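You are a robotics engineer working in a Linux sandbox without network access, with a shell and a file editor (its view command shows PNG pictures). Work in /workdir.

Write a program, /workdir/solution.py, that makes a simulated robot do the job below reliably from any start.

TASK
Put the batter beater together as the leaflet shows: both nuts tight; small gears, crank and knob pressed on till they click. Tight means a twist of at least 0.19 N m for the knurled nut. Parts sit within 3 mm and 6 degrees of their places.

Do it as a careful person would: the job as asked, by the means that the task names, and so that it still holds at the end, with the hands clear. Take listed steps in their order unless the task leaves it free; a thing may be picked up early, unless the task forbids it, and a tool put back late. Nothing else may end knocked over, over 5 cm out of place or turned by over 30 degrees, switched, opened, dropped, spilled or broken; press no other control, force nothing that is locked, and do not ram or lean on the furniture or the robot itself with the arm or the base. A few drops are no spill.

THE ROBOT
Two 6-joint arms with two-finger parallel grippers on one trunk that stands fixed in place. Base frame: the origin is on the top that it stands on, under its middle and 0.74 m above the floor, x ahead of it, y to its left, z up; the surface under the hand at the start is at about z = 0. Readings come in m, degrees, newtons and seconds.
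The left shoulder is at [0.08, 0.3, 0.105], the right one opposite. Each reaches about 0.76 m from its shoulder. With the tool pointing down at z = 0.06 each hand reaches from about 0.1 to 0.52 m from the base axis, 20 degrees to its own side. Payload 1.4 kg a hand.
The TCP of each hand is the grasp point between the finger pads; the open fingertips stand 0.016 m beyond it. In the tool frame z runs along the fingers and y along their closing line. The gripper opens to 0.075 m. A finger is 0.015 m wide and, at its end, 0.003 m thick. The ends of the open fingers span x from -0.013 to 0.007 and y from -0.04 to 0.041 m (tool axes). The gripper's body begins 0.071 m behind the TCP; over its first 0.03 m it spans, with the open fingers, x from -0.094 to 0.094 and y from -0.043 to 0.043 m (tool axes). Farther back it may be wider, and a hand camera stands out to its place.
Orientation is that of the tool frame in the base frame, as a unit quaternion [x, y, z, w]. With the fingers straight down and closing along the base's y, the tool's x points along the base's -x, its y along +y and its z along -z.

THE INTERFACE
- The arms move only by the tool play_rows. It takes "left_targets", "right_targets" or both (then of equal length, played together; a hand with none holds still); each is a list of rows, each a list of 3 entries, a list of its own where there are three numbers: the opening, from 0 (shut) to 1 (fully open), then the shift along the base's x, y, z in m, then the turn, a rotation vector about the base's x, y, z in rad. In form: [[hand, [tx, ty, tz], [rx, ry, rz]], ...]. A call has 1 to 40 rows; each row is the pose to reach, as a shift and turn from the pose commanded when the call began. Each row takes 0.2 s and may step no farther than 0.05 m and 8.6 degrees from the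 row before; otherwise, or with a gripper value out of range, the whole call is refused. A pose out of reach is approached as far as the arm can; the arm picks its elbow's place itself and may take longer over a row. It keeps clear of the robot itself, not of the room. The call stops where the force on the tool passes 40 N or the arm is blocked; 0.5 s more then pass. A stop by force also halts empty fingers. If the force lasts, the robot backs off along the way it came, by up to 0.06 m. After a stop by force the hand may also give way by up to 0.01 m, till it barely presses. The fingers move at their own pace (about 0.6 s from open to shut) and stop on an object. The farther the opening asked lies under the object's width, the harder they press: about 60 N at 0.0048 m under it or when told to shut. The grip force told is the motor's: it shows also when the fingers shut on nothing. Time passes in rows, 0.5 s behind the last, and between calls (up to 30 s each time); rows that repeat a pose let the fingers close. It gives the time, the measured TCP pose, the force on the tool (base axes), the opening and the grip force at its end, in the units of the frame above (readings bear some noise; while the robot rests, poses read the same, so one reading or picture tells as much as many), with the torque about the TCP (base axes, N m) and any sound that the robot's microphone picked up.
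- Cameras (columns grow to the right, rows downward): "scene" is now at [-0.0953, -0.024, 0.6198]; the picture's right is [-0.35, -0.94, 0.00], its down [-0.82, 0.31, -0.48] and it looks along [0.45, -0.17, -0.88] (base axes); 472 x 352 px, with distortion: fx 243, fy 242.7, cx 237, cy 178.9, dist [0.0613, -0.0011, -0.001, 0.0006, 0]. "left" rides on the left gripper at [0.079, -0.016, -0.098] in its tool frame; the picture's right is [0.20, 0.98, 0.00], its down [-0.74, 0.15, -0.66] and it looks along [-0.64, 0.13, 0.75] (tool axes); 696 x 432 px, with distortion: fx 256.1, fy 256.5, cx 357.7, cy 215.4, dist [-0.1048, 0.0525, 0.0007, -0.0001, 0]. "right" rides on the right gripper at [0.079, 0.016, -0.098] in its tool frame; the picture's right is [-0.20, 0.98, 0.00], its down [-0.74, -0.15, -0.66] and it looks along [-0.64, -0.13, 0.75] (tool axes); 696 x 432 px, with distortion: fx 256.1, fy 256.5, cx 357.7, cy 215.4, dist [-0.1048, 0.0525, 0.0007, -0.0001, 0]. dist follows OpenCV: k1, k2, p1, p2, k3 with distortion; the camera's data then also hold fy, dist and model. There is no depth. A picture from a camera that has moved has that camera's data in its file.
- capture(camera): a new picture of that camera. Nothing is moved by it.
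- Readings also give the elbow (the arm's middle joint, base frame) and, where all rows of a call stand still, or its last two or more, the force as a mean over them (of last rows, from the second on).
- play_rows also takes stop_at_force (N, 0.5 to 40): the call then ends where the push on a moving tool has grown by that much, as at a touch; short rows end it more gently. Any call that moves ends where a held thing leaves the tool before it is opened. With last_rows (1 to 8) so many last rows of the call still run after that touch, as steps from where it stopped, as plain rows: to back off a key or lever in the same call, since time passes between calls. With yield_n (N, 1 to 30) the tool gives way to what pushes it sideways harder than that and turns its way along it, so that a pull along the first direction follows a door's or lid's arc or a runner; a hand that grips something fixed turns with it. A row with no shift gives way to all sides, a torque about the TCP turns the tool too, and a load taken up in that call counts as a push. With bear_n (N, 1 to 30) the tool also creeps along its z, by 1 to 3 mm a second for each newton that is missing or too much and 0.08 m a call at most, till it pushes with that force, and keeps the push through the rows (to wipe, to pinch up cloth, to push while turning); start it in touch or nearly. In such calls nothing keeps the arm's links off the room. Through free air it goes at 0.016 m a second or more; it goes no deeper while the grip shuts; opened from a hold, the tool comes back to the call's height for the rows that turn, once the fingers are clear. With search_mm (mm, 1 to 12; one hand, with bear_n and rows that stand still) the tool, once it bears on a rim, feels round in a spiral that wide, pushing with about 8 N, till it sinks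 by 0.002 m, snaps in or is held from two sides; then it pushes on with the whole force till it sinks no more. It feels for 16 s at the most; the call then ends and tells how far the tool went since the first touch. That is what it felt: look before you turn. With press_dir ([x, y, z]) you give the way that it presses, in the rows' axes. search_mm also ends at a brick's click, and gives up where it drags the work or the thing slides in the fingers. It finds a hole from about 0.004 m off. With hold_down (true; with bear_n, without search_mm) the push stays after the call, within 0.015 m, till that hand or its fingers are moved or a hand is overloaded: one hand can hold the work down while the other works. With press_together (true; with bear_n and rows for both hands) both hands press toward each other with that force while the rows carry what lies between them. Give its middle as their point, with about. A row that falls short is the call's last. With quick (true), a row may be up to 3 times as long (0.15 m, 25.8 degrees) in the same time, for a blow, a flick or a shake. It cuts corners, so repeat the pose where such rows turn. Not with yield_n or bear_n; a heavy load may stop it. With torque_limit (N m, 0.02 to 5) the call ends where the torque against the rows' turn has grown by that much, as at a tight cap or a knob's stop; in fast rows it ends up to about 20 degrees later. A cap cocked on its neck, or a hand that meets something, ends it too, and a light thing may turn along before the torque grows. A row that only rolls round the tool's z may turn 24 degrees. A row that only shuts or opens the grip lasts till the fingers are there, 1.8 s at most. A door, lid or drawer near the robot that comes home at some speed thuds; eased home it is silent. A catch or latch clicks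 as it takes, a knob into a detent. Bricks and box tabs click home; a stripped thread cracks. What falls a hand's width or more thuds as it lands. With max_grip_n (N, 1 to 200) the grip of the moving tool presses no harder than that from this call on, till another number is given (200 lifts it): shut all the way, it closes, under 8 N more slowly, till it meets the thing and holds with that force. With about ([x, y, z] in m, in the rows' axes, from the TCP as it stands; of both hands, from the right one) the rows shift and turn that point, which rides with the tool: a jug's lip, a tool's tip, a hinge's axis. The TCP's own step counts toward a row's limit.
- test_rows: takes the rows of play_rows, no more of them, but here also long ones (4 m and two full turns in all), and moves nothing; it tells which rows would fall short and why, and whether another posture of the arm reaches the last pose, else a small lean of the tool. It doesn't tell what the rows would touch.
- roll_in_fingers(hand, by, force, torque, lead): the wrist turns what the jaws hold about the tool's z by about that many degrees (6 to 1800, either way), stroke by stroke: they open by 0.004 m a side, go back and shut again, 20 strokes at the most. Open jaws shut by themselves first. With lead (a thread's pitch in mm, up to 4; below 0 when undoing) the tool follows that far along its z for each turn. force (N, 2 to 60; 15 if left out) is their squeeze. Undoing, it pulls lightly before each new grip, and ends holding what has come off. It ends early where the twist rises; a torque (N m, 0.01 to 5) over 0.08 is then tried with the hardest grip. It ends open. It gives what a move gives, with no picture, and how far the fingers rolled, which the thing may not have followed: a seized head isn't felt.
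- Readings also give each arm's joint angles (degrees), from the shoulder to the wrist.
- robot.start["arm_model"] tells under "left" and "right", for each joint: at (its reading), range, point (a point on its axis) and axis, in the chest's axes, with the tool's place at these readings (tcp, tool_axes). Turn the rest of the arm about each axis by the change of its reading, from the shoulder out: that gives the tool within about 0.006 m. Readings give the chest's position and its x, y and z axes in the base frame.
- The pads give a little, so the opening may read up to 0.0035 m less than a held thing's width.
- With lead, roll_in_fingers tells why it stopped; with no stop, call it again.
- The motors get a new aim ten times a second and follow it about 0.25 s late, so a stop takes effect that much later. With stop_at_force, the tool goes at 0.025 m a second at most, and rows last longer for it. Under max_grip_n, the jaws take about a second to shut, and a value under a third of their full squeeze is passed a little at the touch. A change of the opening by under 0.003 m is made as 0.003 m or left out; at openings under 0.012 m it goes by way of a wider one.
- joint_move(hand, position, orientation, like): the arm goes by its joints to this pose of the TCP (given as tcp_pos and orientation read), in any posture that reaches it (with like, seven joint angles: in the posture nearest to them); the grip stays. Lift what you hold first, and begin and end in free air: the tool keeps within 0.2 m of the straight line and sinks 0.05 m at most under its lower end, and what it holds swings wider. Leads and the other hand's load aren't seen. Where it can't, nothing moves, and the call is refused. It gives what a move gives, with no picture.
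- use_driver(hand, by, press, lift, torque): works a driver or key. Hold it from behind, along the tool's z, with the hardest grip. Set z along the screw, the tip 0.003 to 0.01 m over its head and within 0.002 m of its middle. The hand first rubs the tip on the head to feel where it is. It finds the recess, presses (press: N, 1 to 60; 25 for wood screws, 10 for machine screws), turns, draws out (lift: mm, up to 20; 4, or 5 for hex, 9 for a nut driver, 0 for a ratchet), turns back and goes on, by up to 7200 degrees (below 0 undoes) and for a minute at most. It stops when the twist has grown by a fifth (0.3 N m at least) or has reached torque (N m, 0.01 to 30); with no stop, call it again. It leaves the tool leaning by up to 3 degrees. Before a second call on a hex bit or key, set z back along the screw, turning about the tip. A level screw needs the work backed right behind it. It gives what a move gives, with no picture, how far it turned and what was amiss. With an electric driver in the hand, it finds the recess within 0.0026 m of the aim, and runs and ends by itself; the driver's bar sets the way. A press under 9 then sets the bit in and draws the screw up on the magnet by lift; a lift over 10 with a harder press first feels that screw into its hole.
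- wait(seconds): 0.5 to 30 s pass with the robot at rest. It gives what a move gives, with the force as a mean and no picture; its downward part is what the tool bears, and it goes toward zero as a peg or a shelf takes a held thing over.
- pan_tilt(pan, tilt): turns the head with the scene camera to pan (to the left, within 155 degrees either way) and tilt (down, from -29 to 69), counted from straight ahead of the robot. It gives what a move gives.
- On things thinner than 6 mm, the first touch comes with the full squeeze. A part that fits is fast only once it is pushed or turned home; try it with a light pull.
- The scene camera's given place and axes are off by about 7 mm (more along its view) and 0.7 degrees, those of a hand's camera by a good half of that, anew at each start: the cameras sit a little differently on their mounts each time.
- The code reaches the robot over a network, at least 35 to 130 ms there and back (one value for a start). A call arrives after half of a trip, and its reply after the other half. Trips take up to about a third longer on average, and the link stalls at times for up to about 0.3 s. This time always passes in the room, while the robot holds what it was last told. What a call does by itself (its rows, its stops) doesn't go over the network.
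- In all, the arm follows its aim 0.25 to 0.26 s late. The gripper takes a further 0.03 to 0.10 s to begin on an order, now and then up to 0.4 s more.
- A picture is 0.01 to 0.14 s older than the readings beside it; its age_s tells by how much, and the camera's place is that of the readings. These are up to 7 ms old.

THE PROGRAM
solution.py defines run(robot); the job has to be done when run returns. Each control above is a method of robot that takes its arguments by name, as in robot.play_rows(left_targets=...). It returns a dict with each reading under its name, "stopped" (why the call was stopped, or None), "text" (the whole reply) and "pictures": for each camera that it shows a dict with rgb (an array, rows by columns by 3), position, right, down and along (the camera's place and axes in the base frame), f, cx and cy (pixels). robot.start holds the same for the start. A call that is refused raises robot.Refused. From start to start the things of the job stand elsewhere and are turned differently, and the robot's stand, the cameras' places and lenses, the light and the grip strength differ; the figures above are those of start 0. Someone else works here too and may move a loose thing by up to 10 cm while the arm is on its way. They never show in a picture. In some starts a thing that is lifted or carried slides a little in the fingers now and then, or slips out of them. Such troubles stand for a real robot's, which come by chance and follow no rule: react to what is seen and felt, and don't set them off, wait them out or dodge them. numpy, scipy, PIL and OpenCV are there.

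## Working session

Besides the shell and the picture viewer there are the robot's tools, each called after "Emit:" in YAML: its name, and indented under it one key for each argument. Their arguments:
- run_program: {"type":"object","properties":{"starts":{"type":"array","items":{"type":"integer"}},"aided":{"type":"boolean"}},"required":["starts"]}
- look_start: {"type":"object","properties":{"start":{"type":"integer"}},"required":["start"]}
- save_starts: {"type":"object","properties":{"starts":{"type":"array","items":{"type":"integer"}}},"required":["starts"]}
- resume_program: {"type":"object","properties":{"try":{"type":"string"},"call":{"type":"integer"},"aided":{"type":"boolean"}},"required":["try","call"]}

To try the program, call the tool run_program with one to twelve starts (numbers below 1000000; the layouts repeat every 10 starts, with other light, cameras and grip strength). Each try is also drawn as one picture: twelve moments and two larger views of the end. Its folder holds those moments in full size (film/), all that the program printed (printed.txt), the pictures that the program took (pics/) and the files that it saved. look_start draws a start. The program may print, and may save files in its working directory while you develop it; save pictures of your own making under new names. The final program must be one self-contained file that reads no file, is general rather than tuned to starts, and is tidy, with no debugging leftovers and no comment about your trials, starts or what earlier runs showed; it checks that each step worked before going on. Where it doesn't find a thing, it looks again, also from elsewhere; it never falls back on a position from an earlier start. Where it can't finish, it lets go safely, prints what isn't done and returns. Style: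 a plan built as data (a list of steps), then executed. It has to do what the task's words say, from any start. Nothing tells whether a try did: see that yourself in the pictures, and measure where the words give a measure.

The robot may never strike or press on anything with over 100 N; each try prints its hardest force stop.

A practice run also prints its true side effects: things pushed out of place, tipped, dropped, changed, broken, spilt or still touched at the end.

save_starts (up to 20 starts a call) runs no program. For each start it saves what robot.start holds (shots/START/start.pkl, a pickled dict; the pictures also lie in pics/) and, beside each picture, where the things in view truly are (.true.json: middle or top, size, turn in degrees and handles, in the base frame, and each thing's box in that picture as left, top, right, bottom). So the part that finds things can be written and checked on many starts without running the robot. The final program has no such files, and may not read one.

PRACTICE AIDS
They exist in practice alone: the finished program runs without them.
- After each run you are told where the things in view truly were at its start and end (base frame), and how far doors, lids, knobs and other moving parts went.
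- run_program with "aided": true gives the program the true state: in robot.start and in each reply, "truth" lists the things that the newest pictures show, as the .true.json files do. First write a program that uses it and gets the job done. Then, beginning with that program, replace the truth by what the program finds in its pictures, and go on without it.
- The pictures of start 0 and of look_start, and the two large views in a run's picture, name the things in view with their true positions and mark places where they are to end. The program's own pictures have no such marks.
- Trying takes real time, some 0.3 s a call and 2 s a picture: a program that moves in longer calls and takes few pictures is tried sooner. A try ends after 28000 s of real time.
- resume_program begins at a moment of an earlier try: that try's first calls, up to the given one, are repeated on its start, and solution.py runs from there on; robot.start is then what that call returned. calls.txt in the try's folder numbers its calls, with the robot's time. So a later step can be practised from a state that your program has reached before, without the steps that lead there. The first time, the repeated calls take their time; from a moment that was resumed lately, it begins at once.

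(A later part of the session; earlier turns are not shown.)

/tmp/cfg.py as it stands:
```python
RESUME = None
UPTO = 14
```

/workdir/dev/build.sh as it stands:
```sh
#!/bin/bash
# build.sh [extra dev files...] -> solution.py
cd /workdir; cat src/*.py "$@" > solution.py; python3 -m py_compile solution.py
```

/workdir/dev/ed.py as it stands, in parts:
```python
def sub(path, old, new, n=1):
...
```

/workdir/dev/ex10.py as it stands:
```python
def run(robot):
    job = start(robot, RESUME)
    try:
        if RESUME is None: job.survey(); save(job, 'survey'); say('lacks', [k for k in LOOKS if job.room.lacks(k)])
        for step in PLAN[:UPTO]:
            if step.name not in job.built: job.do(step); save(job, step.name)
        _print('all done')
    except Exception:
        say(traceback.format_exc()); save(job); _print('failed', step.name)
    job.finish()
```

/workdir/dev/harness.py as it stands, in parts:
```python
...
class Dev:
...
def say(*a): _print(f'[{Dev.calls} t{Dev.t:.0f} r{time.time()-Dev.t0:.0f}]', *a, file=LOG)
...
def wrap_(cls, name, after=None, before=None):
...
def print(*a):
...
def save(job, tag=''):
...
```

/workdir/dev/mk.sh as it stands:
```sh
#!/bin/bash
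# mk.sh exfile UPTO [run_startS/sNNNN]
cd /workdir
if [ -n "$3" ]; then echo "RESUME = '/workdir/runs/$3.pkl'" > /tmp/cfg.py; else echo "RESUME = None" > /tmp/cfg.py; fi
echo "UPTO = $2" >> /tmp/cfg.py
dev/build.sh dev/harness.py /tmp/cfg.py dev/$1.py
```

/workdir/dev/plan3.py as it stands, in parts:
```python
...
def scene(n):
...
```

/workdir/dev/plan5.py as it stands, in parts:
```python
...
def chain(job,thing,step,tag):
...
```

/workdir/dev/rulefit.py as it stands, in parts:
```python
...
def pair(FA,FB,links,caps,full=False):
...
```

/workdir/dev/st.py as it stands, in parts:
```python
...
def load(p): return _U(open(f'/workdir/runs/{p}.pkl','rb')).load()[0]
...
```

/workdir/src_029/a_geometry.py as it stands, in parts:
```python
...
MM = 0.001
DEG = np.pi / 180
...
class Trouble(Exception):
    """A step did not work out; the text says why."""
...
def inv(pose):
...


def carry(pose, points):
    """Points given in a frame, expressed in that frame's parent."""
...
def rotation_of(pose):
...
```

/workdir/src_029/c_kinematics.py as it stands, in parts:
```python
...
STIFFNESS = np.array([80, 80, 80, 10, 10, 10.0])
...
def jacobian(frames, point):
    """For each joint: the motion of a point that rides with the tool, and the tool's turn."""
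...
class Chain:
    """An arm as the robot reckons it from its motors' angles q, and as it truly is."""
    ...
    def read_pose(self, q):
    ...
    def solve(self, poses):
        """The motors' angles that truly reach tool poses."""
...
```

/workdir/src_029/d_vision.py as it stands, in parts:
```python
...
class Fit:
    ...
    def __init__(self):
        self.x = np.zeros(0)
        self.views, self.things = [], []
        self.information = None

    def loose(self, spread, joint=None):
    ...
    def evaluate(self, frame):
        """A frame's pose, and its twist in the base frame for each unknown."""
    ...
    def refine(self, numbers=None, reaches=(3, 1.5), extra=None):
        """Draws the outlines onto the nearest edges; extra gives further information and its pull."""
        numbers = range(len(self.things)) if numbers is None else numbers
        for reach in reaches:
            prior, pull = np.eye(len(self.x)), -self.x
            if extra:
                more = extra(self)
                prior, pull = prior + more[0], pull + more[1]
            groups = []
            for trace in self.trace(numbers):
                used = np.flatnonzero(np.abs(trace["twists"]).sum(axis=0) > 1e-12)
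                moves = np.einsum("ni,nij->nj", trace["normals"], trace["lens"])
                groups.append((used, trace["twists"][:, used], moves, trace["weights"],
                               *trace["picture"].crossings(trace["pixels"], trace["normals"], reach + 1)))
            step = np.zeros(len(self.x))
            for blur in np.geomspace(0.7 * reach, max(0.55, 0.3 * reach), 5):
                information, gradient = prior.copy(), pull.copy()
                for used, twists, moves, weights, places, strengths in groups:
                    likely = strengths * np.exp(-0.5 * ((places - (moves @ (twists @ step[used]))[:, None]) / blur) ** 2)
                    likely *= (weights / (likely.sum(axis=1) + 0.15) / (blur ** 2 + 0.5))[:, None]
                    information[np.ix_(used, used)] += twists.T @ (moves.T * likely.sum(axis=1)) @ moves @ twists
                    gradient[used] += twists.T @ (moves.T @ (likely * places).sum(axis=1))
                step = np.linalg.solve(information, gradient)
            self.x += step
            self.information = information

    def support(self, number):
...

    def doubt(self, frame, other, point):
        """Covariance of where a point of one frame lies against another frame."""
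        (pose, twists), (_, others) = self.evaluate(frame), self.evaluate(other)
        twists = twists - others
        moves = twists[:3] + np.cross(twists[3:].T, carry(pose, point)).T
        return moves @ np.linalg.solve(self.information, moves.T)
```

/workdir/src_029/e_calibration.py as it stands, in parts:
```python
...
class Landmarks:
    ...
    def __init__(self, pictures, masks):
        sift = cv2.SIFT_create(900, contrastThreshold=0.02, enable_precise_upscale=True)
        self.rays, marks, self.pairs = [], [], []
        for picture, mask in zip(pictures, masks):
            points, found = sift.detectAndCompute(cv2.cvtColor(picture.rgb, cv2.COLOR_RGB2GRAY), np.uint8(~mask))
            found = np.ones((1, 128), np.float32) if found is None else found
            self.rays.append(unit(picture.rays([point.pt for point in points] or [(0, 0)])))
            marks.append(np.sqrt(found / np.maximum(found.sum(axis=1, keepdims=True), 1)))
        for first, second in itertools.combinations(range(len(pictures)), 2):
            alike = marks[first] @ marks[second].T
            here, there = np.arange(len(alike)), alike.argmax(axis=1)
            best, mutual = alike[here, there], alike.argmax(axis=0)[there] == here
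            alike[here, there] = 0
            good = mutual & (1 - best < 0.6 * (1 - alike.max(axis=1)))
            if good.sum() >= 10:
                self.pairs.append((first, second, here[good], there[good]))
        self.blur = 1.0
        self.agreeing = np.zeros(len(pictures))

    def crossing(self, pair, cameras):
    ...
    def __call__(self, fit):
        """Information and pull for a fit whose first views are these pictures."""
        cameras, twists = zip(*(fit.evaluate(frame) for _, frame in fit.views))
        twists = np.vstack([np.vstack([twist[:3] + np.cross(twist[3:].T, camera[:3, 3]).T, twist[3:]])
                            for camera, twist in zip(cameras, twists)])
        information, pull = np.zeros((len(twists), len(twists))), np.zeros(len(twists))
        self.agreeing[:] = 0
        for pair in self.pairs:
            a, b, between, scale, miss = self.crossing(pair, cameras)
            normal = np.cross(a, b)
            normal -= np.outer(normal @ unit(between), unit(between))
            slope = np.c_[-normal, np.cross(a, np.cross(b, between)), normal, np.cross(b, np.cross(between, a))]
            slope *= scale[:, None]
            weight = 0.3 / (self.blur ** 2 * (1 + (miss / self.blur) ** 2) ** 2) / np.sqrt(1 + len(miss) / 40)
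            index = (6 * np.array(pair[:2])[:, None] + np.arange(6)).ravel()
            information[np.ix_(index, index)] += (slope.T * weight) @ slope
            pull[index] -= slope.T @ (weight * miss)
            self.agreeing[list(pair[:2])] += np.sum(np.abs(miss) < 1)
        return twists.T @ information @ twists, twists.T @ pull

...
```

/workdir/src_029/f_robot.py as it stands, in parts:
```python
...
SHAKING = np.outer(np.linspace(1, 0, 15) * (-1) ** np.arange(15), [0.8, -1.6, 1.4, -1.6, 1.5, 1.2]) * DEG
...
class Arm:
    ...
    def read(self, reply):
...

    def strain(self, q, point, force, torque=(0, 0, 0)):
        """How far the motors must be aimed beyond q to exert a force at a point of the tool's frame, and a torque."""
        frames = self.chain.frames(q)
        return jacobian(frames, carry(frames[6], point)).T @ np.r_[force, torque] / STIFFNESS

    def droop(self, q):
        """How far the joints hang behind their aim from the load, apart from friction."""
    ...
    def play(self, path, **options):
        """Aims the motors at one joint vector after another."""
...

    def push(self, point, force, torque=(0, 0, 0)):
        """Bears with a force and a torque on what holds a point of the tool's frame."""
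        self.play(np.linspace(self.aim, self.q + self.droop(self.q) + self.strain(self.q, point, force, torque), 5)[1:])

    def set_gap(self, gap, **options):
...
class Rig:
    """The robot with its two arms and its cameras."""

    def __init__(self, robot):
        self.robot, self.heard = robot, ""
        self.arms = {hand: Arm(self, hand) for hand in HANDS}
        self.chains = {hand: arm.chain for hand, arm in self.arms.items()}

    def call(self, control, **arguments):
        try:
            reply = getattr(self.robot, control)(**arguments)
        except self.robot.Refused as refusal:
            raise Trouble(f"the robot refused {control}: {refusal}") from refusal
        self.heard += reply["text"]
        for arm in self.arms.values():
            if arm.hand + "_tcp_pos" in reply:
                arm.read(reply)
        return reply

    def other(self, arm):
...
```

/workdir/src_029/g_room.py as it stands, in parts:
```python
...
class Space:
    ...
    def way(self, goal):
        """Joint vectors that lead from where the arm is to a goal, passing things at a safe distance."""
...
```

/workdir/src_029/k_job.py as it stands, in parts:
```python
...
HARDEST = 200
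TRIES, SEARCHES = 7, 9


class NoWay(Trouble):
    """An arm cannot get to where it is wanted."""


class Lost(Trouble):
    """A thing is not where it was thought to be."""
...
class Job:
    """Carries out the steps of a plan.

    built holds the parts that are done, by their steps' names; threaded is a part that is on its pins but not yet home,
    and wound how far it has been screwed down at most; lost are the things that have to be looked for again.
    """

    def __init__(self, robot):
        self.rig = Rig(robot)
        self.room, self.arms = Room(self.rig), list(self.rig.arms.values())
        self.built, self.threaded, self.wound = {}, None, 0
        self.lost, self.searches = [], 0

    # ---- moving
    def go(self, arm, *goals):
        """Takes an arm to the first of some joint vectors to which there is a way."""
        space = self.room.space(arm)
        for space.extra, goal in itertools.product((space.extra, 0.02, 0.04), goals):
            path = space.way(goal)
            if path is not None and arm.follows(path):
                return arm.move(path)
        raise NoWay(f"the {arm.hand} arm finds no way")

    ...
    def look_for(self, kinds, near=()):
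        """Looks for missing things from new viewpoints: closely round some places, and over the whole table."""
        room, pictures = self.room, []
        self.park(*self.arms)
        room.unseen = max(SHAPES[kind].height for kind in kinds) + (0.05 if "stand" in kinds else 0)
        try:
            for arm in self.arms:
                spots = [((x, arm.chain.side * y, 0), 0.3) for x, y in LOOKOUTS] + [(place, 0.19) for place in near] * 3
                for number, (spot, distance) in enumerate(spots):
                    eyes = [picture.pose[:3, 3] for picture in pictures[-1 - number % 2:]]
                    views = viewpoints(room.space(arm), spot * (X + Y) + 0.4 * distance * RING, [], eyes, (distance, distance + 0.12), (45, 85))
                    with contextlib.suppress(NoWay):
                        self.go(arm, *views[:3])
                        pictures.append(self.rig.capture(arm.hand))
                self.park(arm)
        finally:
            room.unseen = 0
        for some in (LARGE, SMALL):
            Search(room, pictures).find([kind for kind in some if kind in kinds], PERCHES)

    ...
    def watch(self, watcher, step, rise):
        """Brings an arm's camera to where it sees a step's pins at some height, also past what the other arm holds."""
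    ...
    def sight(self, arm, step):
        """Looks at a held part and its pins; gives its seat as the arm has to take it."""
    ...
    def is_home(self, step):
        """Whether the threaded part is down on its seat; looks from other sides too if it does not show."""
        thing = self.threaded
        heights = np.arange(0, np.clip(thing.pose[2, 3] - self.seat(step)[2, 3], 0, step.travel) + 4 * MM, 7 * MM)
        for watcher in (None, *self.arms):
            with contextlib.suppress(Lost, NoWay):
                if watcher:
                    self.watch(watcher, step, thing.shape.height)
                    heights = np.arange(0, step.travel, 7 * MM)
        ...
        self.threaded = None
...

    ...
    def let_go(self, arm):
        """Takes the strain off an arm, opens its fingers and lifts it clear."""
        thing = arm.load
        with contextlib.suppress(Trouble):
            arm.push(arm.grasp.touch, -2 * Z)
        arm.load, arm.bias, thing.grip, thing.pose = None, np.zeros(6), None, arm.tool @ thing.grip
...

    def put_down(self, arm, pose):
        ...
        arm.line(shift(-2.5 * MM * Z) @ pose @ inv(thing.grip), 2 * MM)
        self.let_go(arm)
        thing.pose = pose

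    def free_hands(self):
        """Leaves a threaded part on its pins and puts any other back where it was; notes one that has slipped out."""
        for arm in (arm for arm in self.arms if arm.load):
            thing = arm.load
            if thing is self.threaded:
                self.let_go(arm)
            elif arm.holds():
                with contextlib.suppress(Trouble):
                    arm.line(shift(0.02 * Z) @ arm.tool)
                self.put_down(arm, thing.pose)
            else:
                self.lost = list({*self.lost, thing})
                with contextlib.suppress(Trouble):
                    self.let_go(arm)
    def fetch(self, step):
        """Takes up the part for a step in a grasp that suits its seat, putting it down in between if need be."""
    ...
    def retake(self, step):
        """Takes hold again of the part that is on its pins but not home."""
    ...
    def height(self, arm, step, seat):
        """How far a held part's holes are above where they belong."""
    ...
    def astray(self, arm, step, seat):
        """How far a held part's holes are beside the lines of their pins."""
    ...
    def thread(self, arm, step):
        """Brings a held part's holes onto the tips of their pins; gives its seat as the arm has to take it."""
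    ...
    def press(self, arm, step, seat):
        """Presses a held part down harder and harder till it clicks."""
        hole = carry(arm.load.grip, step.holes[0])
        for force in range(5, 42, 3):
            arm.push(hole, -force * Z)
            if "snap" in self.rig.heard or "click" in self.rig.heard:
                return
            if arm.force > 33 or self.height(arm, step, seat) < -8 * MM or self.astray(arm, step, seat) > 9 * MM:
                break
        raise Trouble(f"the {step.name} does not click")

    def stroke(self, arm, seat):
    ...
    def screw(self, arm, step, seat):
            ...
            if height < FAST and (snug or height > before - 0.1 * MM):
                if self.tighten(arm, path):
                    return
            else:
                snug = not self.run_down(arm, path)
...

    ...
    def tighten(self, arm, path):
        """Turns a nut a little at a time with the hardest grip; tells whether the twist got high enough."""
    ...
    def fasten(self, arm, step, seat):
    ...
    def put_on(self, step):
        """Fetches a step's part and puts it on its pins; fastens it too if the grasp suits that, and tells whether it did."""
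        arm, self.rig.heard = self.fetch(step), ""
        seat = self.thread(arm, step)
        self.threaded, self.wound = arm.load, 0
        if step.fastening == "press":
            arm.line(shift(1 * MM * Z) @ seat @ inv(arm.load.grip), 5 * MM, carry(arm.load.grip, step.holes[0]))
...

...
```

```bash
cd /workdir; cat dev/ed.py; dev/py - <<'EOF'
from ed import sub
sub('d_vision.py', '''

    def doubt(self, frame, other, point):
        """Covariance of where a point of one frame lies against another frame."""
        (pose, twists), (_, others) = self.evaluate(frame), self.evaluate(other)
        twists = twists - others
        moves = twists[:3] + np.cross(twists[3:].T, carry(pose, point)).T
        return moves @ np.linalg.solve(self.information, moves.T)''', '')
sub('d_vision.py', '''        self.views, self.things = [], []
        self.information = None
''', '''        self.views, self.things = [], []
''')
sub('d_vision.py', '''            self.x += step
            self.information = information
''', '''            self.x += step
''')
sub('e_calibration.py', '''        self.blur = 1.0
        self.agreeing = np.zeros(len(pictures))
''', '''        self.blur = 1.0
''')
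sub('e_calibration.py', '''        self.agreeing[:] = 0
''', '')
sub('e_calibration.py', '''            self.agreeing[list(pair[:2])] += np.sum(np.abs(miss) < 1)
''', '')
sub('f_robot.py', '''    def strain(self, q, point, force, torque=(0, 0, 0)):
        """How far the motors must be aimed beyond q to exert a force at a point of the tool's frame, and a torque."""
        frames = self.chain.frames(q)
        return jacobian(frames, carry(frames[6], point)).T @ np.r_[force, torque] / STIFFNESS
''', '''    def strain(self, q, point, force):
        """How far the motors must be aimed beyond q to exert a force at a point of the tool's frame."""
        frames = self.chain.frames(q)
        return force @ jacobian(frames, carry(frames[6], point))[:3] / STIFFNESS
''')
sub('f_robot.py', '''    def push(self, point, force, torque=(0, 0, 0)):
        """Bears with a force and a torque on what holds a point of the tool's frame."""
        self.play(np.linspace(self.aim, self.q + self.droop(self.q) + self.strain(self.q, point, force, torque), 5)[1:])
''', '''    def push(self, point, force):
        """Bears with a force on what holds a point of the tool's frame."""
        self.play(np.linspace(self.aim, self.q + self.droop(self.q) + self.strain(self.q, point, force), 5)[1:])
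''')
sub('f_robot.py', '''    """The robot with its two arms and its cameras."""

    def __init__(self, robot):
        self.robot, self.heard = robot, ""
''', '''    """The robot with its two arms and its cameras; clicked is set when its microphone hears a part click."""

    def __init__(self, robot):
        self.robot, self.clicked = robot, False
''')
sub('f_robot.py', '''        self.heard += reply["text"]
''', '''        self.clicked |= "snap" in reply["text"] or "click" in reply["text"]
''')
sub('k_job.py', '''class NoWay(Trouble):
    """An arm cannot get to where it is wanted."""


''', '')
sub('k_job.py', 'raise NoWay(f"the {arm.hand} arm finds no way")', 'raise Trouble(f"the {arm.hand} arm finds no way")')
sub('k_job.py', '''                    with contextlib.suppress(NoWay):
                        self.go(arm, *views[:3])''', '''                    with contextlib.suppress(Trouble):
                        self.go(arm, *views[:3])''')
sub('k_job.py', 'contextlib.suppress(Lost, NoWay)', 'contextlib.suppress(Trouble)')
sub('k_job.py', '''        with contextlib.suppress(NoWay):
            self.watch(self.rig.other(way.arm)''', '''        with contextlib.suppress(Trouble):
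            self.watch(self.rig.other(way.arm)''')
sub('k_job.py', '''        with contextlib.suppress(NoWay):
            self.watch(self.rig.other(arm)''', '''        with contextlib.suppress(Trouble):
            self.watch(self.rig.other(arm)''')
sub('k_job.py', '''        """Presses a held part down harder and harder till it clicks."""
        hole = carry(arm.load.grip, step.holes[0])
        for force in range(5, 42, 3):
            arm.push(hole, -force * Z)
            if "snap" in self.rig.heard or "click" in self.rig.heard:
                return
            if arm.force > 33 or self.height(arm, step, seat) < -8 * MM or self.astray(arm, step, seat) > 9 * MM:
                break
        raise Trouble(f"the {step.name} does not click")
''', '''        """Presses a held part down harder and harder till it clicks, the push is as hard as may be, or the hand slides off."""
        hole = carry(arm.load.grip, step.holes[0])
        for force in range(5, 51, 3):
            arm.push(hole, -force * Z)
            if self.rig.clicked or arm.force > 33 or self.height(arm, step, seat) < -8 * MM or self.astray(arm, step, seat) > 12 * MM:
                return
''')
sub('k_job.py', '''                if self.tighten(arm, path):
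                    return
''', '''                self.tight = self.tighten(arm, path)
                if self.tight:
                    return
''')
sub('k_job.py', '''        """Fetches a step's part and puts it on its pins; fastens it too if the grasp suits that, and tells whether it did."""
        arm, self.rig.heard = self.fetch(step), ""
        seat = self.thread(arm, step)
        self.threaded, self.wound = arm.load, 0
''', '''        """Fetches a step's part and puts it on its pins; fastens it too if the grasp suits that."""
        arm = self.fetch(step)
        self.rig.clicked = self.tight = False
        seat = self.thread(arm, step)
        self.threaded, self.wound = arm.load, 0
''')
sub('k_job.py', '''            self.let_go(arm)
        return suits

    def attempt(self, step):
        """One go at a step, from wherever the last one has left its part."""
        if (self.threaded or not self.put_on(step)) and (not self.is_home(step) or step.fastening):
            arm = self.retake(step)
            self.fasten(arm, step, self.sight(arm, step))
        if not self.is_home(step):
            raise Trouble(f"the {step.name} is not down on its seat")
''', '''            self.let_go(arm)

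    def is_done(self, step):
        """Whether the threaded part is seen on its seat, and was heard to click or felt to get tight where the step asks for that."""
        return self.is_home(step) and {None: True, "press": self.rig.clicked, "screw": self.tight}[step.fastening]

    def attempt(self, step):
        """One go at a step, from wherever the last one has left its part."""
        if not self.threaded:
            self.put_on(step)
        if not self.is_done(step):
            arm = self.retake(step)
            self.fasten(arm, step, self.sight(arm, step))
            if not self.is_done(step):
                raise Trouble(f"the {step.name} is not yet fast on its seat")
''')
sub('k_job.py', '''    and wound how far it has been screwed down at most; lost are the things that have to be looked for again.
''', '''    wound how far it has been screwed down at most, and tight whether it was felt to get tight; lost are the things that
    have to be looked for again.
''')
sub('k_job.py', "self.built, self.threaded, self.wound = {}, None, 0", "self.built, self.threaded, self.wound, self.tight = {}, None, 0, False")
sub('k_job.py', "TRIES, SEARCHES = 7, 9", "TRIES, SEARCHES = 8, 9")
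EOF
grep -n "NoWay\|heard\|agreeing\|\.information" src/* dev/harness.py; ls runs/029_start44/*.pkl | tail -4; cat runs/029_start44/calls.txt | sed -n '903,912p'
```

```text
def sub(path, old, new, n=1):
    path='/workdir/src/'+path if '/' not in path else path
    s=open(path).read(); assert s.count(old)>=1,(path,old); assert n==0 or s.count(old)==1,('many',path,old); open(path,'w').write(s.replace(old,new))
src/k_job.py:462:        """Whether the threaded part is seen on its seat, and was heard to click or felt to get tight where the step asks for that."""
runs/029_start44/s0651.pkl
runs/029_start44/s0825.pkl
runs/029_start44/s0907.pkl
runs/029_start44/s1072.pkl
903 1854.0 s play_rows
904 1855.0 s play_rows
905 1856.4 s play_rows
906 1856.5 s capture
907 1856.6 s capture
908 1861.4 s test_rows
909 1864.3 s play_rows
910 1865.6 s play_rows
911 1866.3 s test_rows
912 1869.7 s play_rows
```

```bash
cd /workdir; cat >> dev/harness.py <<'EOF'
Rig.clicked = False; Job.tight = False
EOF
cat > dev/ex19.py <<'EOF'
wrap_(Job, 'press', before=lambda s, arm, step, seat: (setattr(s, 'dev', (arm, step, seat)), save(s, 'press')))
EOF
cat dev/ex10.py >> dev/ex19.py; dev/mk.sh ex19 14 029_start44/s0907
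```

```text
(no output)
```

Emit:
resume_program:
  try: "029_start44"
  call: 907

```text
start 44: the program ran to its end; ended at 2039 s after 84 calls; force stops 0; side effects: none; picture: runs/030_start44/film.png
truly, at the start (base frame, m): beater stand middle [0.199, 0.12, 0.082], turned 174.0 degrees; beating pot middle [0.26, 0.44, 0.043], turned -102.0 degrees; gear bridge middle [0.328, 0.252, 0.012], turned 177.0 degrees; drive gear middle [0.42, -0.234, 0.028], turned -175.0 degrees; gear cover middle [0.508, 0.355, 0.021], turned -90.0 degrees; wire beater middle [0.592, -0.194, 0.057], turned -84.0 degrees; spacer sleeve middle [0.129, -0.02, 0.011], turned 79.0 degrees; wire beater middle [0.487, 0.095, 0.057], turned -156.0 degrees; spacer sleeve middle [0.481, -0.209, 0.019], turned 131.0 degrees; crank arm middle [0.284, -0.166, 0.017], turned -60.0 degrees; crank knob middle [0.416, 0.022, 0.012], turned 115.0 degrees; small gear middle [0.17, -0.32, 0.009], turned 105.0 degrees; knurled nut middle [0.487, 0.026, 0.006], turned -28.0 degrees; small gear middle [0.502, -0.118, 0.017], turned 147.0 degrees; knurled nut middle [0.079, -0.035, 0.006], turned 53.0 degrees; plate rest middle [0.47, 0.355, 0.009], turned -90.0 degrees
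truly, at the end (base frame, m): beater stand middle [0.199, 0.12, 0.082], turned 174.0 degrees; beating pot middle [0.199, 0.12, 0.059], turned 174.0 degrees; gear bridge middle [0.199, 0.12, 0.123], turned 174.0 degrees; drive gear middle [0.2, 0.12, 0.142], turned -89.0 degrees; gear cover middle [0.199, 0.121, 0.144], turned 174.0 degrees; wire beater middle [0.167, 0.124, 0.077], turned 2.0 degrees; wire beater middle [0.231, 0.117, 0.077], turned 176.0 degrees; crank arm middle [0.172, 0.12, 0.17], turned 180.0 degrees; crank knob middle [0.142, 0.12, 0.187], turned -136.0 degrees; knurled nut middle [0.291, 0.11, 0.154], turned -25.0 degrees; knurled nut middle [0.108, 0.13, 0.154], turned -24.0 degrees; short divider middle [0.288, -0.486, 0.051], turned 0.0 degrees; short divider middle [0.288, -0.444, 0.051], turned 0.0 degrees; short divider middle [0.288, -0.528, 0.051], turned 0.0 degrees; short divider middle [0.288, -0.402, 0.051], turned 0.0 degrees; divider rack middle [0.323, -0.465, 0.017], turned -90.0 degrees
all done
```

```bash
cd /workdir; grep -vE "glance|poise" runs/030_start44/log.txt | cut -c1-170 | grep -vE "  height" | head -70
```

```text
[907 t0 r3528] STEP knob
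[907 t0 r3529] TAKE knob right p70 w25.4 c2.6 at [412.1  36.   11.7] up 0.17
[920 t1884 r3548]   dip 3x left -2.5 dq [ 0.05  1.08  0.45 -0.31 -0.02 -0.  ]
[921 t1885 r3549]   took gap 24.2 N 57.5 off [ 2.6 -0.1 -2.4] [-0.5 -0.  -0.7]
[943 t1946 r3700]   dip 1x left 7.5 dq [ 0.07  1.46  0.05 -0.98  0.07 -0.09]
[944 t1949 r3716]   rub () off [ 0.5 -0.7 -0.2]
[945 t1950 r3722] SAVED press
[946 t1952 r3730]   push [-0. -0. -5.] () moved [-0.2  0.9 -0.4] F [-0.4, -0.8, 3.0] M [0.17, -0.18, 0.0]
[947 t1953 r3736]   push [-0. -0. -8.] () moved [-1.4  0.3  0.7] F [-0.7, 0.6, 6.6] M [0.17, -0.16, 0.02]
[948 t1954 r3744]   push [ -0.  -0. -11.] () moved [-0.3 -0.4  0.1] F [-1.4, 0.7, 9.1] M [0.23, -0.27, -0.04]
[949 t1956 r3751]   push [ -0.  -0. -14.] () moved [-1.9 -1.3 -1.4] F [-1.8, 0.7, 11.0] M [0.25, -0.21, -0.06]
[950 t1958 r3761] TEXT play_rows stops so far: 1 / stopped in row 4 (right hand): the arm was blocked; the commanded pose is now the measured one
[950 t1958 r3761] PRINT knob: the right arm was stopped: stopped in row 4 (right hand): the arm was blocked; the commanded pose is now the measured one <put_on>fasten>pre
[951 t1959 r3766] TEXT play_rows stops so far: 1
[951 t1959 r3766]   push [-0. -0. -2.] () moved [ -2.7  -3.2 -10.3] F [0.6, -1.5, 1.6] M [0.04, -0.04, -0.04]
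[953 t1962 r3772] STEP knob
[955 t1962 r3777] CHECK knob True [-0.1 -0.6  1.3] [-0.4  1.1 -0. ] 
[955 t1962 r3778] TAKE knob left p20 w25.4 c2.6 at [131.6 123.1 189.5] up 1.00
[965 t1991 r3830]   dip 1x left -0.8 dq [0.1  3.19 0.07 0.04 0.33 0.2 ]
[966 t1992 r3835]   took gap 24.0 N 57.7 off [ 0.6 -0.1 -1. ] [-0.4 -0.1  0. ]
[970 t2000 r3887] SAVED press
[971 t2008 r3927]   push [-0. -0. -5.] () moved [-0.5 -0.3 -0.3] F [-1.5, 0.6, 3.1] M [-0.03, -0.09, 0.01]
[972 t2009 r3934]   push [-0. -0. -8.] () moved [-1.7 -0.2 -0.7] F [-2.0, 0.0, 6.2] M [0.0, -0.1, 0.07]
[973 t2010 r3941]   push [ -0.  -0. -11.] () moved [-0.7 -0.5  0.2] F [-0.8, 0.0, 11.0] M [0.04, -0.24, 0.02]
[974 t2012 r3948]   push [ -0.  -0. -14.] () moved [ 0.2 -0.   0. ] F [-2.9, 1.2, 10.2] M [-0.05, -0.29, 0.04]
[975 t2013 r3955]   push [ -0.  -0. -17.] () moved [-0.2 -0.2 -0.5] F [-1.5, 0.4, 12.7] M [-0.03, -0.28, 0.05]
[976 t2014 r3961]   push [ -0.  -0. -20.] () moved [ 0.1  0.3 -1.2] F [-2.5, -0.4, 13.5] M [-0.08, -0.37, -0.04]
[977 t2016 r3967]   push [ -0.  -0. -23.] () moved [-0.9  0.1 -0.1] F [-3.9, -0.2, 18.3] M [-0.05, -0.43, -0.04]
[978 t2017 r3975]   push [ -0.  -0. -26.] () moved [-1.   0.3 -0.2] F [-4.3, 0.2, 20.3] M [-0.02, -0.46, 0.01]
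[979 t2019 r3982]   push [ -0.  -0. -29.] () moved [-1.4  1.7 -2.3] F [-4.0, 1.1, 21.1] M [0.0, -0.59, 0.04]
[980 t2020 r3990]   push [ -0.  -0. -32.] () moved [-0.9 -0.1 -0. ] F [-3.4, -0.5, 26.8] M [0.03, -0.61, -0.01]
[981 t2022 r3997]   push [ -0.  -0. -35.] () moved [-0.6  0.9 -0. ] F [-3.6, 0.7, 28.8] M [0.0, -0.64, 0.0]
[982 t2023 r4005] TEXT play_rows heard: snap / stops so far: 1
[982 t2023 r4005]   push [ -0.  -0. -38.] () moved [-0.4  0.8 -1.3] F [-5.5, -0.3, 30.9] M [-0.04, -0.55, 0.03]
[983 t2024 r4012] TEXT play_rows stops so far: 1
[983 t2024 r4012]   push [-0. -0. -2.] () moved [ 3.9 -0.   3. ] F [-1.8, 0.5, 5.2] M [0.14, -0.18, 0.07]
[987 t2027 r4023] CHECK knob True [ 0.3 -0.2  0.4] [-0.6  1.3 -0. ] 
[987 t2027 r4023] SAVED knob
```

```bash
cd /workdir; cat > dev/ex20.py <<'EOF'
def press(self, arm, step, seat):
    hole = carry(arm.load.grip, step.holes[0])
    for force in range(5, 51, 3):
        arm.push(hole, -force * Z)
        if force > 12 and not self.rig.clicked:
            arm.play(arm.aim + SHAKING[::3] * [1, 0, 0, 1.5, 1.5, 1.5]); arm.play([arm.aim - 0 * arm.aim]) if 0 else None
            say('  shaken', Dev.last[arm.hand + '_contact_force'], Dev.last[arm.hand + '_moment']); self.height(arm, step, seat)
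        if self.rig.clicked or arm.force > 35 or self.height(arm, step, seat) < -8 * MM or self.astray(arm, step, seat) > 12 * MM:
            return
SH = np.outer([1, -1, 0.7, -0.7, 0.35, 0], [0.8, 0, 0, 2.2, 2.2, 1.5]) * DEG
def press(self, arm, step, seat):
    hole = carry(arm.load.grip, step.holes[0])
    for force in range(5, 51, 3):
        arm.push(hole, -force * Z)
        if force > 12 and not self.rig.clicked:
            arm.play(arm.aim + SH)
            say('  shaken', Dev.last[arm.hand + '_contact_force'], Dev.last[arm.hand + '_moment']); self.height(arm, step, seat)
        if self.rig.clicked or arm.force > 35 or self.height(arm, step, seat) < -8 * MM or self.astray(arm, step, seat) > 12 * MM:
            return
Job.press = press
EOF
cat dev/ex10.py >> dev/ex20.py; dev/mk.sh ex20 14 029_start44/s0907
cat > /tmp/blk.py <<'EOF'
import glob, re, pickle
for d in sorted(glob.glob('/workdir/runs/02[79]_start*')):
    L = open(d + '/log.txt').read()
    try: rec = pickle.load(open(d + '/rec.pkl', 'rb'))
    except Exception as e: continue
    blocked = {int(m) for m in re.findall(r'\[(\d+) t\d+ r\d+\] TEXT[^\n]*blocked', L)}
    out = []
    for call, hand, q0, a0, path, b, q1, gap, kind in rec:
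        ch = Chain(hand)
        if len(path) == 4 and kind in ('knob', 'crank', 'small gear'):
            ref = q0 if call in blocked else q1
            A, B = ch.read_pose(path[-1]), ch.read_pose(ref)
            out.append((np.linalg.norm(A[:3, 3] - B[:3, 3]) * 1e3, np.linalg.norm(rotation_of(inv(A) @ B)) / DEG, np.abs(path[-1] - ref).max() / DEG, call in blocked, kind))
    ok = [o for o in out if not o[3]]
    if ok: print(d[-12:], 'max ok dist %.0f ang %.1f joint %.1f' % tuple(max(o[k] for o in ok) for k in range(3)), '| blocked', [(round(o[0]), round(o[1], 1), round(o[2], 1), o[4]) for o in out if o[3]])
EOF
cat dev/py; dev/py /tmp/blk.py
```

```text
#!/bin/bash
cd /workdir; PYTHONPATH=/workdir/dev:$PYTHONPATH OMP_NUM_THREADS=1 OPENBLAS_NUM_THREADS=1 exec python3 "$@"Traceback (most recent call last):
  File "/tmp/blk.py", line 9, in <module>
    ch = Chain(hand)
         ^^^^^
NameError: name 'Chain' is not defined
```

Emit:
resume_program:
  try: "029_start44"
  call: 907

```text
start 44: the program ran to its end; ended at 2029 s after 83 calls; force stops 0; side effects: none; picture: runs/031_start44/film.png
truly, at the start (base frame, m): beater stand middle [0.199, 0.12, 0.082], turned 174.0 degrees; beating pot middle [0.26, 0.44, 0.043], turned -102.0 degrees; gear bridge middle [0.328, 0.252, 0.012], turned 177.0 degrees; drive gear middle [0.42, -0.234, 0.028], turned -175.0 degrees; gear cover middle [0.508, 0.355, 0.021], turned -90.0 degrees; wire beater middle [0.592, -0.194, 0.057], turned -84.0 degrees; spacer sleeve middle [0.129, -0.02, 0.011], turned 79.0 degrees; wire beater middle [0.487, 0.095, 0.057], turned -156.0 degrees; spacer sleeve middle [0.481, -0.209, 0.019], turned 131.0 degrees; crank arm middle [0.284, -0.166, 0.017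], turned -60.0 degrees; crank knob middle [0.416, 0.022, 0.012], turned 115.0 degrees; small gear middle [0.17, -0.32, 0.009], turned 105.0 degrees; knurled nut middle [0.487, 0.026, 0.006], turned -28.0 degrees; small gear middle [0.502, -0.118, 0.017], turned 147.0 degrees; knurled nut middle [0.079, -0.035, 0.006], turned 53.0 degrees; plate rest middle [0.47, 0.355, 0.009], turned -90.0 degrees
truly, at the end (base frame, m): beater stand middle [0.199, 0.12, 0.082], turned 174.0 degrees; beating pot middle [0.199, 0.12, 0.059], turned 174.0 degrees; gear bridge middle [0.199, 0.12, 0.123], turned 174.0 degrees; drive gear middle [0.199, 0.12, 0.142], turned -92.0 degrees; gear cover middle [0.199, 0.121, 0.144], turned 174.0 degrees; wire beater middle [0.167, 0.124, 0.077], turned 2.0 degrees; wire beater middle [0.231, 0.117, 0.077], turned 176.0 degrees; crank arm middle [0.172, 0.122, 0.17], turned 177.0 degrees; crank knob middle [0.142, 0.124, 0.187], turned -126.0 degrees; knurled nut middle [0.291, 0.11, 0.154], turned -25.0 degrees; knurled nut middle [0.108, 0.13, 0.154], turned -24.0 degrees; short divider middle [0.288, -0.486, 0.051], turned 0.0 degrees; short divider middle [0.288, -0.444, 0.051], turned 0.0 degrees; short divider middle [0.288, -0.528, 0.051], turned 0.0 degrees; short divider middle [0.288, -0.402, 0.051], turned 0.0 degrees; divider rack middle [0.323, -0.465, 0.017], turned -90.0 degrees
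all done
```

```bash
cd /workdir; grep -vE "glance|poise" runs/031_start44/log.txt | cut -c1-170 | head -70; cat src/[a-c]*.py /tmp/blk.py > /tmp/blk2.py; dev/py /tmp/blk2.py
```

```text
[907 t0 r0] STEP knob
[907 t0 r2] TAKE knob right p70 w25.4 c2.6 at [412.1  36.   11.7] up 0.17
[919 t1882 r22]   dip 2x left 0.0 dq [ 0.02  1.04 -0.25  0.2  -0.01  0.  ]
[920 t1883 r24]   took gap 24.7 N 57.8 off [ 1.3 -0.1  0. ] [-0.4  0.  -0.4]
[939 t1931 r119]   dip 1x left -0.1 dq [ 0.03  2.18  0.02  0.01  0.21 -0.1 ]
[939 t1931 r119]   height 10.6 of 18.7 [-0.6  0.1 10.6] [ 0.9  0.2 -0.2]
[939 t1931 r119]   height 10.6 of 18.7 [-0.6  0.1 10.6] [ 0.9  0.2 -0.2]
[941 t1934 r130]   push [-0. -0. -5.] () moved [-0.4  0.7 -0.5] F [-1.0, 1.2, 5.0] M [0.09, -0.1, -0.02]
[941 t1934 r130]   height 6.0 of 18.7 [-0.2 -1.9  6.1] [-1.1  0.1  0. ]
[942 t1935 r135]   push [-0. -0. -8.] () moved [-0.4  0.3  0.5] F [0.2, -0.7, 5.1] M [0.2, -0.21, -0.02]
[942 t1935 r135]   height 6.5 of 18.7 [ 0.2 -2.3  6.6] [-1.1  0.1  0.1]
[943 t1937 r141]   push [ -0.  -0. -11.] () moved [ 0.2 -0.8 -0.3] F [-1.4, -1.2, 10.6] M [0.23, -0.26, -0.07]
[943 t1937 r141]   height 6.2 of 18.7 [ 0.  -1.5  6.3] [-0.7  0.4  0.2]
[944 t1938 r146]   push [ -0.  -0. -14.] () moved [-0.3 -0.4  0.3] F [-1.7, -0.2, 11.9] M [0.17, -0.29, -0.09]
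[945 t1940 r151]   shaken [-1.3, -0.7, 12.1] [0.15, -0.29, -0.04]
[945 t1940 r151]   height 4.9 of 18.7 [2.8 0.1 4.9] [0.5 0.9 0.9]
[945 t1940 r151]   height 4.9 of 18.7 [2.8 0.1 4.9] [0.5 0.9 0.9]
[946 t1941 r155]   push [ -0.  -0. -17.] () moved [-1.8  0.2  0.4] F [0.5, -0.2, 14.5] M [0.16, -0.3, 0.06]
[947 t1943 r161]   shaken [0.2, -0.4, 13.3] [0.18, -0.24, -0.08]
[947 t1943 r161]   height 5.1 of 18.7 [2.8 0.1 5. ] [1.1 1.3 1.1]
[947 t1943 r161]   height 5.1 of 18.7 [2.8 0.1 5. ] [1.1 1.3 1.1]
[948 t1945 r171] TEXT play_rows stops so far: 1 / stopped in row 4 (right hand): the arm was blocked; the commanded pose is now the measured one
[948 t1945 r171] PRINT knob: the right arm was stopped: stopped in row 4 (right hand): the arm was blocked; the commanded pose is now the measured one <put_on>fasten>pres
[949 t1946 r179] TEXT play_rows stops so far: 1
[949 t1946 r179]   push [-0. -0. -2.] () moved [ -3.   -2.7 -11.7] F [0.8, -1.1, 0.1] M [0.15, -0.03, -0.02]
[951 t1949 r185] STEP knob
[953 t1949 r190] CHECK knob True [ 0.1 -0.5  1.3] [-0.4  0.7  0. ] 
[953 t1949 r191] TAKE knob left p20 w25.4 c2.6 at [131.6 124.6 189.6] up 1.00
[964 t1981 r243]   dip 1x left -1.3 dq [0.08 3.34 0.09 0.01 0.35 0.2 ]
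[965 t1982 r248]   took gap 24.2 N 57.9 off [ 0.9  0.  -2. ] [-0.  -0.6  0.1]
[970 t1997 r312]   push [-0. -0. -5.] () moved [ 0.9 -0.  -0.2] F [-1.5, -1.7, 3.8] M [-0.01, -0.04, 0.02]
[970 t1997 r312]   height 1.5 of 18.7 [-0.8 -0.1  1.5] [0.4 0.2 1.1]
[971 t1998 r316]   push [-0. -0. -8.] () moved [-1.5  0.  -0.6] F [-1.3, 0.2, 3.6] M [-0.03, -0.08, 0.01]
[971 t1998 r316]   height 0.9 of 18.7 [ 0.7 -0.2  0.9] [ 0.4 -0.7  1.3]
[972 t1999 r321]   push [ -0.  -0. -11.] () moved [ 0.1 -0.1  0.2] F [-0.6, 1.1, 8.2] M [0.0, -0.19, 0.0]
[972 t1999 r321]   height 1.1 of 18.7 [ 0.6 -0.1  1.1] [ 0.7 -1.1  1.6]
[973 t2001 r325]   push [ -0.  -0. -14.] () moved [-0.2 -0.2  0.2] F [-2.2, 0.3, 10.8] M [0.03, -0.29, -0.02]
[974 t2003 r330]   shaken [-1.0, 0.9, 9.5] [-0.03, -0.21, -0.03]
[974 t2003 r330]   height 1.4 of 18.7 [1.  0.  1.4] [ 0.8 -1.7  1.9]
[974 t2003 r330]   height 1.4 of 18.7 [1.  0.  1.4] [ 0.8 -1.7  1.9]
[975 t2004 r335]   push [ -0.  -0. -17.] () moved [-0.6  0.3 -0.2] F [-3.2, 0.0, 12.9] M [0.06, -0.39, 0.0]
[976 t2006 r341]   shaken [-2.5, 0.0, 10.6] [0.04, -0.28, -0.05]
[976 t2006 r341]   height 1.3 of 18.7 [ 0.6 -0.4  1.2] [ 0.7 -2.3  2. ]
[976 t2006 r341]   height 1.3 of 18.7 [ 0.6 -0.4  1.2] [ 0.7 -2.3  2. ]
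[977 t2007 r348]   push [ -0.  -0. -20.] () moved [-0.5  0.  -0.5] F [-2.9, 0.7, 14.2] M [0.03, -0.43, 0.03]
[978 t2009 r358]   shaken [-0.9, -0.8, 12.4] [0.0, -0.33, 0.03]
[978 t2009 r358]   height 1.0 of 18.7 [ 1.4 -0.9  0.9] [ 0.7 -3.1  2. ]
[978 t2009 r358]   height 1.0 of 18.7 [ 1.4 -0.9  0.9] [ 0.7 -3.1  2. ]
[979 t2010 r364]   push [ -0.  -0. -23.] () moved [-0.5 -0.5 -1.1] F [-3.6, -0.9, 15.0] M [0.0, -0.35, -0.01]
[980 t2012 r373]   shaken [-3.3, -1.2, 15.0] [0.03, -0.41, 0.0]
[980 t2012 r373]   height -0.8 of 18.7 [ 2.8 -2.1 -0.9] [ 0.2 -4.1  1.8]
[980 t2012 r373]   height -0.8 of 18.7 [ 2.8 -2.1 -0.9] [ 0.2 -4.1  1.8]
[981 t2014 r378] TEXT play_rows heard: snap / stops so far: 1
[981 t2014 r378]   push [ -0.  -0. -26.] () moved [-0.5  0.2 -0.7] F [-4.8, -1.6, 17.9] M [0.07, -0.42, 0.03]
[982 t2015 r383] TEXT play_rows stops so far: 1
[982 t2015 r383]   push [-0. -0. -2.] () moved [2.1 1.4 1.8] F [-1.5, 1.0, 0.3] M [0.06, -0.13, 0.02]
[986 t2018 r392] CHECK knob True [ 0.3 -0.2  0.4] [-1.   1.1 -0. ] 
[986 t2018 r392] SAVED knob
/027_start20 max ok dist 63 ang 18.9 joint 12.3 | blocked []
/027_start22 max ok dist 126 ang 31.4 joint 18.0 | blocked []
/027_start23 max ok dist 132 ang 28.4 joint 18.9 | blocked [(154, np.float64(33.6), np.float64(21.5), 'knob')]
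/027_start24 max ok dist 113 ang 25.1 joint 15.0 | blocked []
/027_start25 max ok dist 25 ang 6.0 joint 2.9 | blocked []
/027_start26 max ok dist 68 ang 18.0 joint 11.8 | blocked []
/027_start28 max ok dist 151 ang 39.9 joint 26.3 | blocked [(133, np.float64(25.5), np.float64(14.7), 'small gear')]
/027_start29 max ok dist 94 ang 25.6 joint 14.7 | blocked []
/029_start40 max ok dist 58 ang 16.1 joint 5.8 | blocked []
/029_start41 max ok dist 88 ang 20.0 joint 15.9 | blocked []
/029_start42 max ok dist 84 ang 20.6 joint 11.7 | blocked []
/029_start43 max ok dist 104 ang 23.8 joint 16.1 | blocked []
/029_start44 max ok dist 104 ang 24.3 joint 14.7 | blocked [(123, np.float64(28.9), np.float64(17.4), 'knob')]
/029_start45 max ok dist 93 ang 23.3 joint 22.0 | blocked []
/029_start46 max ok dist 123 ang 29.3 joint 20.4 | blocked []
/029_start47 max ok dist 108 ang 21.8 joint 14.0 | blocked [(132, np.float64(26.7), np.float64(16.8), 'knob')]
```

```bash
cd /workdir; ls start0 start0/pics shots | head -40; python3 - <<'EOF'
import json,glob
f=sorted(glob.glob('/workdir/shots/0/pics/*scene.true.json'))
print(f)
d=json.load(open(f[0]))
for t in (d if isinstance(d,list) else d.get('things',d)):
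    print(str(t)[:400])
EOF
```

```text
shots:
0
1
2
3
4
5
6
7
8
9

start0:
pics

start0/pics:
000_left.json
000_left.png
000_right.json
000_right.png
000_scene.json
000_scene.png
['/workdir/shots/0/pics/000_scene.true.json']
{'name': 'beater stand', 'centre': [0.264, -0.14, 0.082], 'size': [0.23, 0.135, 0.164], 'yaw': -18.0, 'tilt': 0, 'foot_top_z': [0.0, 0.164], 'box': [208, 102, 257, 200]}
{'name': 'beating pot', 'centre': [0.246, 0.104, 0.043], 'size': [0.215, 0.134, 0.085], 'yaw': -92.0, 'tilt': 0, 'foot_top_z': [0.0, 0.085], 'box': [96, 159, 186, 220]}
{'name': 'gear bridge', 'centre': [0.432, 0.105, 0.029], 'size': [0.212, 0.044, 0.023], 'yaw': -90.0, 'tilt': 0, 'foot_top_z': [0.017, 0.04], 'box': [99, 126, 173, 157]}
{'name': 'drive gear', 'centre': [0.395, -0.526, 0.023], 'size': [0.045, 0.045, 0.045], 'yaw': -6.0, 'tilt': 0, 'foot_top_z': [0.0, 0.045], 'box': [316, 91, 330, 108]}
{'name': 'gear cover', 'centre': [0.508, 0.105, 0.021], 'size': [0.212, 0.05, 0.008], 'yaw': -90.0, 'tilt': 0, 'foot_top_z': [0.017, 0.025], 'box': [96, 108, 168, 138]}
{'name': 'wire beater', 'centre': [0.314, -0.292, 0.065], 'size': [0.042, 0.042, 0.114], 'yaw': 141.0, 'tilt': 0, 'foot_top_z': [0.008, 0.122], 'box': [264, 111, 281, 142]}
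{'name': 'spacer sleeve', 'centre': [0.175, -0.394, 0.011], 'size': [0.015, 0.015, 0.021], 'yaw': -179.0, 'tilt': 0, 'foot_top_z': [0.0, 0.021], 'box': [318, 158, 326, 166]}
{'name': 'wire beater', 'centre': [0.491, -0.085, 0.057], 'size': [0.042, 0.042, 0.114], 'yaw': 42.0, 'tilt': 0, 'foot_top_z': [0.0, 0.114], 'box': [183, 89, 201, 120]}
{'name': 'spacer sleeve', 'centre': [0.242, -0.447, 0.019], 'size': [0.015, 0.015, 0.021], 'yaw': 54.0, 'tilt': 0, 'foot_top_z': [0.008, 0.029], 'box': [323, 135, 331, 143]}
{'name': 'crank arm', 'centre': [0.282, -0.569, 0.009], 'size': [0.077, 0.021, 0.03], 'yaw': 34.0, 'tilt': 90, 'foot_top_z': [-0.004, 0.022], 'box': [340, 114, 360, 128]}
{'name': 'crank knob', 'centre': [0.503, -0.505, 0.012], 'size': [0.025, 0.025, 0.039], 'yaw': -98.0, 'tilt': 83, 'foot_top_z': [-0.008, 0.031], 'box': [300, 75, 308, 88]}
{'name': 'small gear', 'centre': [0.36, 0.044, 0.009], 'size': [0.024, 0.024, 0.018], 'yaw': 173.0, 'tilt': 0, 'foot_top_z': [0.0, 0.019], 'box': [160, 153, 168, 161]}
{'name': 'knurled nut', 'centre': [0.417, -0.375, 0.014], 'size': [0.024, 0.024, 0.012], 'yaw': -174.0, 'tilt': 0, 'foot_top_z': [0.008, 0.02], 'box': [278, 103, 286, 110]}
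{'name': 'small gear', 'centre': [0.189, -0.276, 0.009], 'size': [0.024, 0.024, 0.018], 'yaw': 15.0, 'tilt': 0, 'foot_top_z': [0.0, 0.019], 'box': [279, 167, 288, 176]}
{'name': 'knurled nut', 'centre': [0.545, -0.412, 0.006], 'size': [0.024, 0.024, 0.012], 'yaw': -141.0, 'tilt': 0, 'foot_top_z': [0.0, 0.012], 'box': [272, 78, 279, 85]}
{'name': 'short divider', 'centre': [0.288, -0.652, 0.051], 'size': [0.049, 0.002, 0.077], 'yaw': 0.0, 'tilt': 0, 'foot_top_z': [0.012, 0.089]}
```

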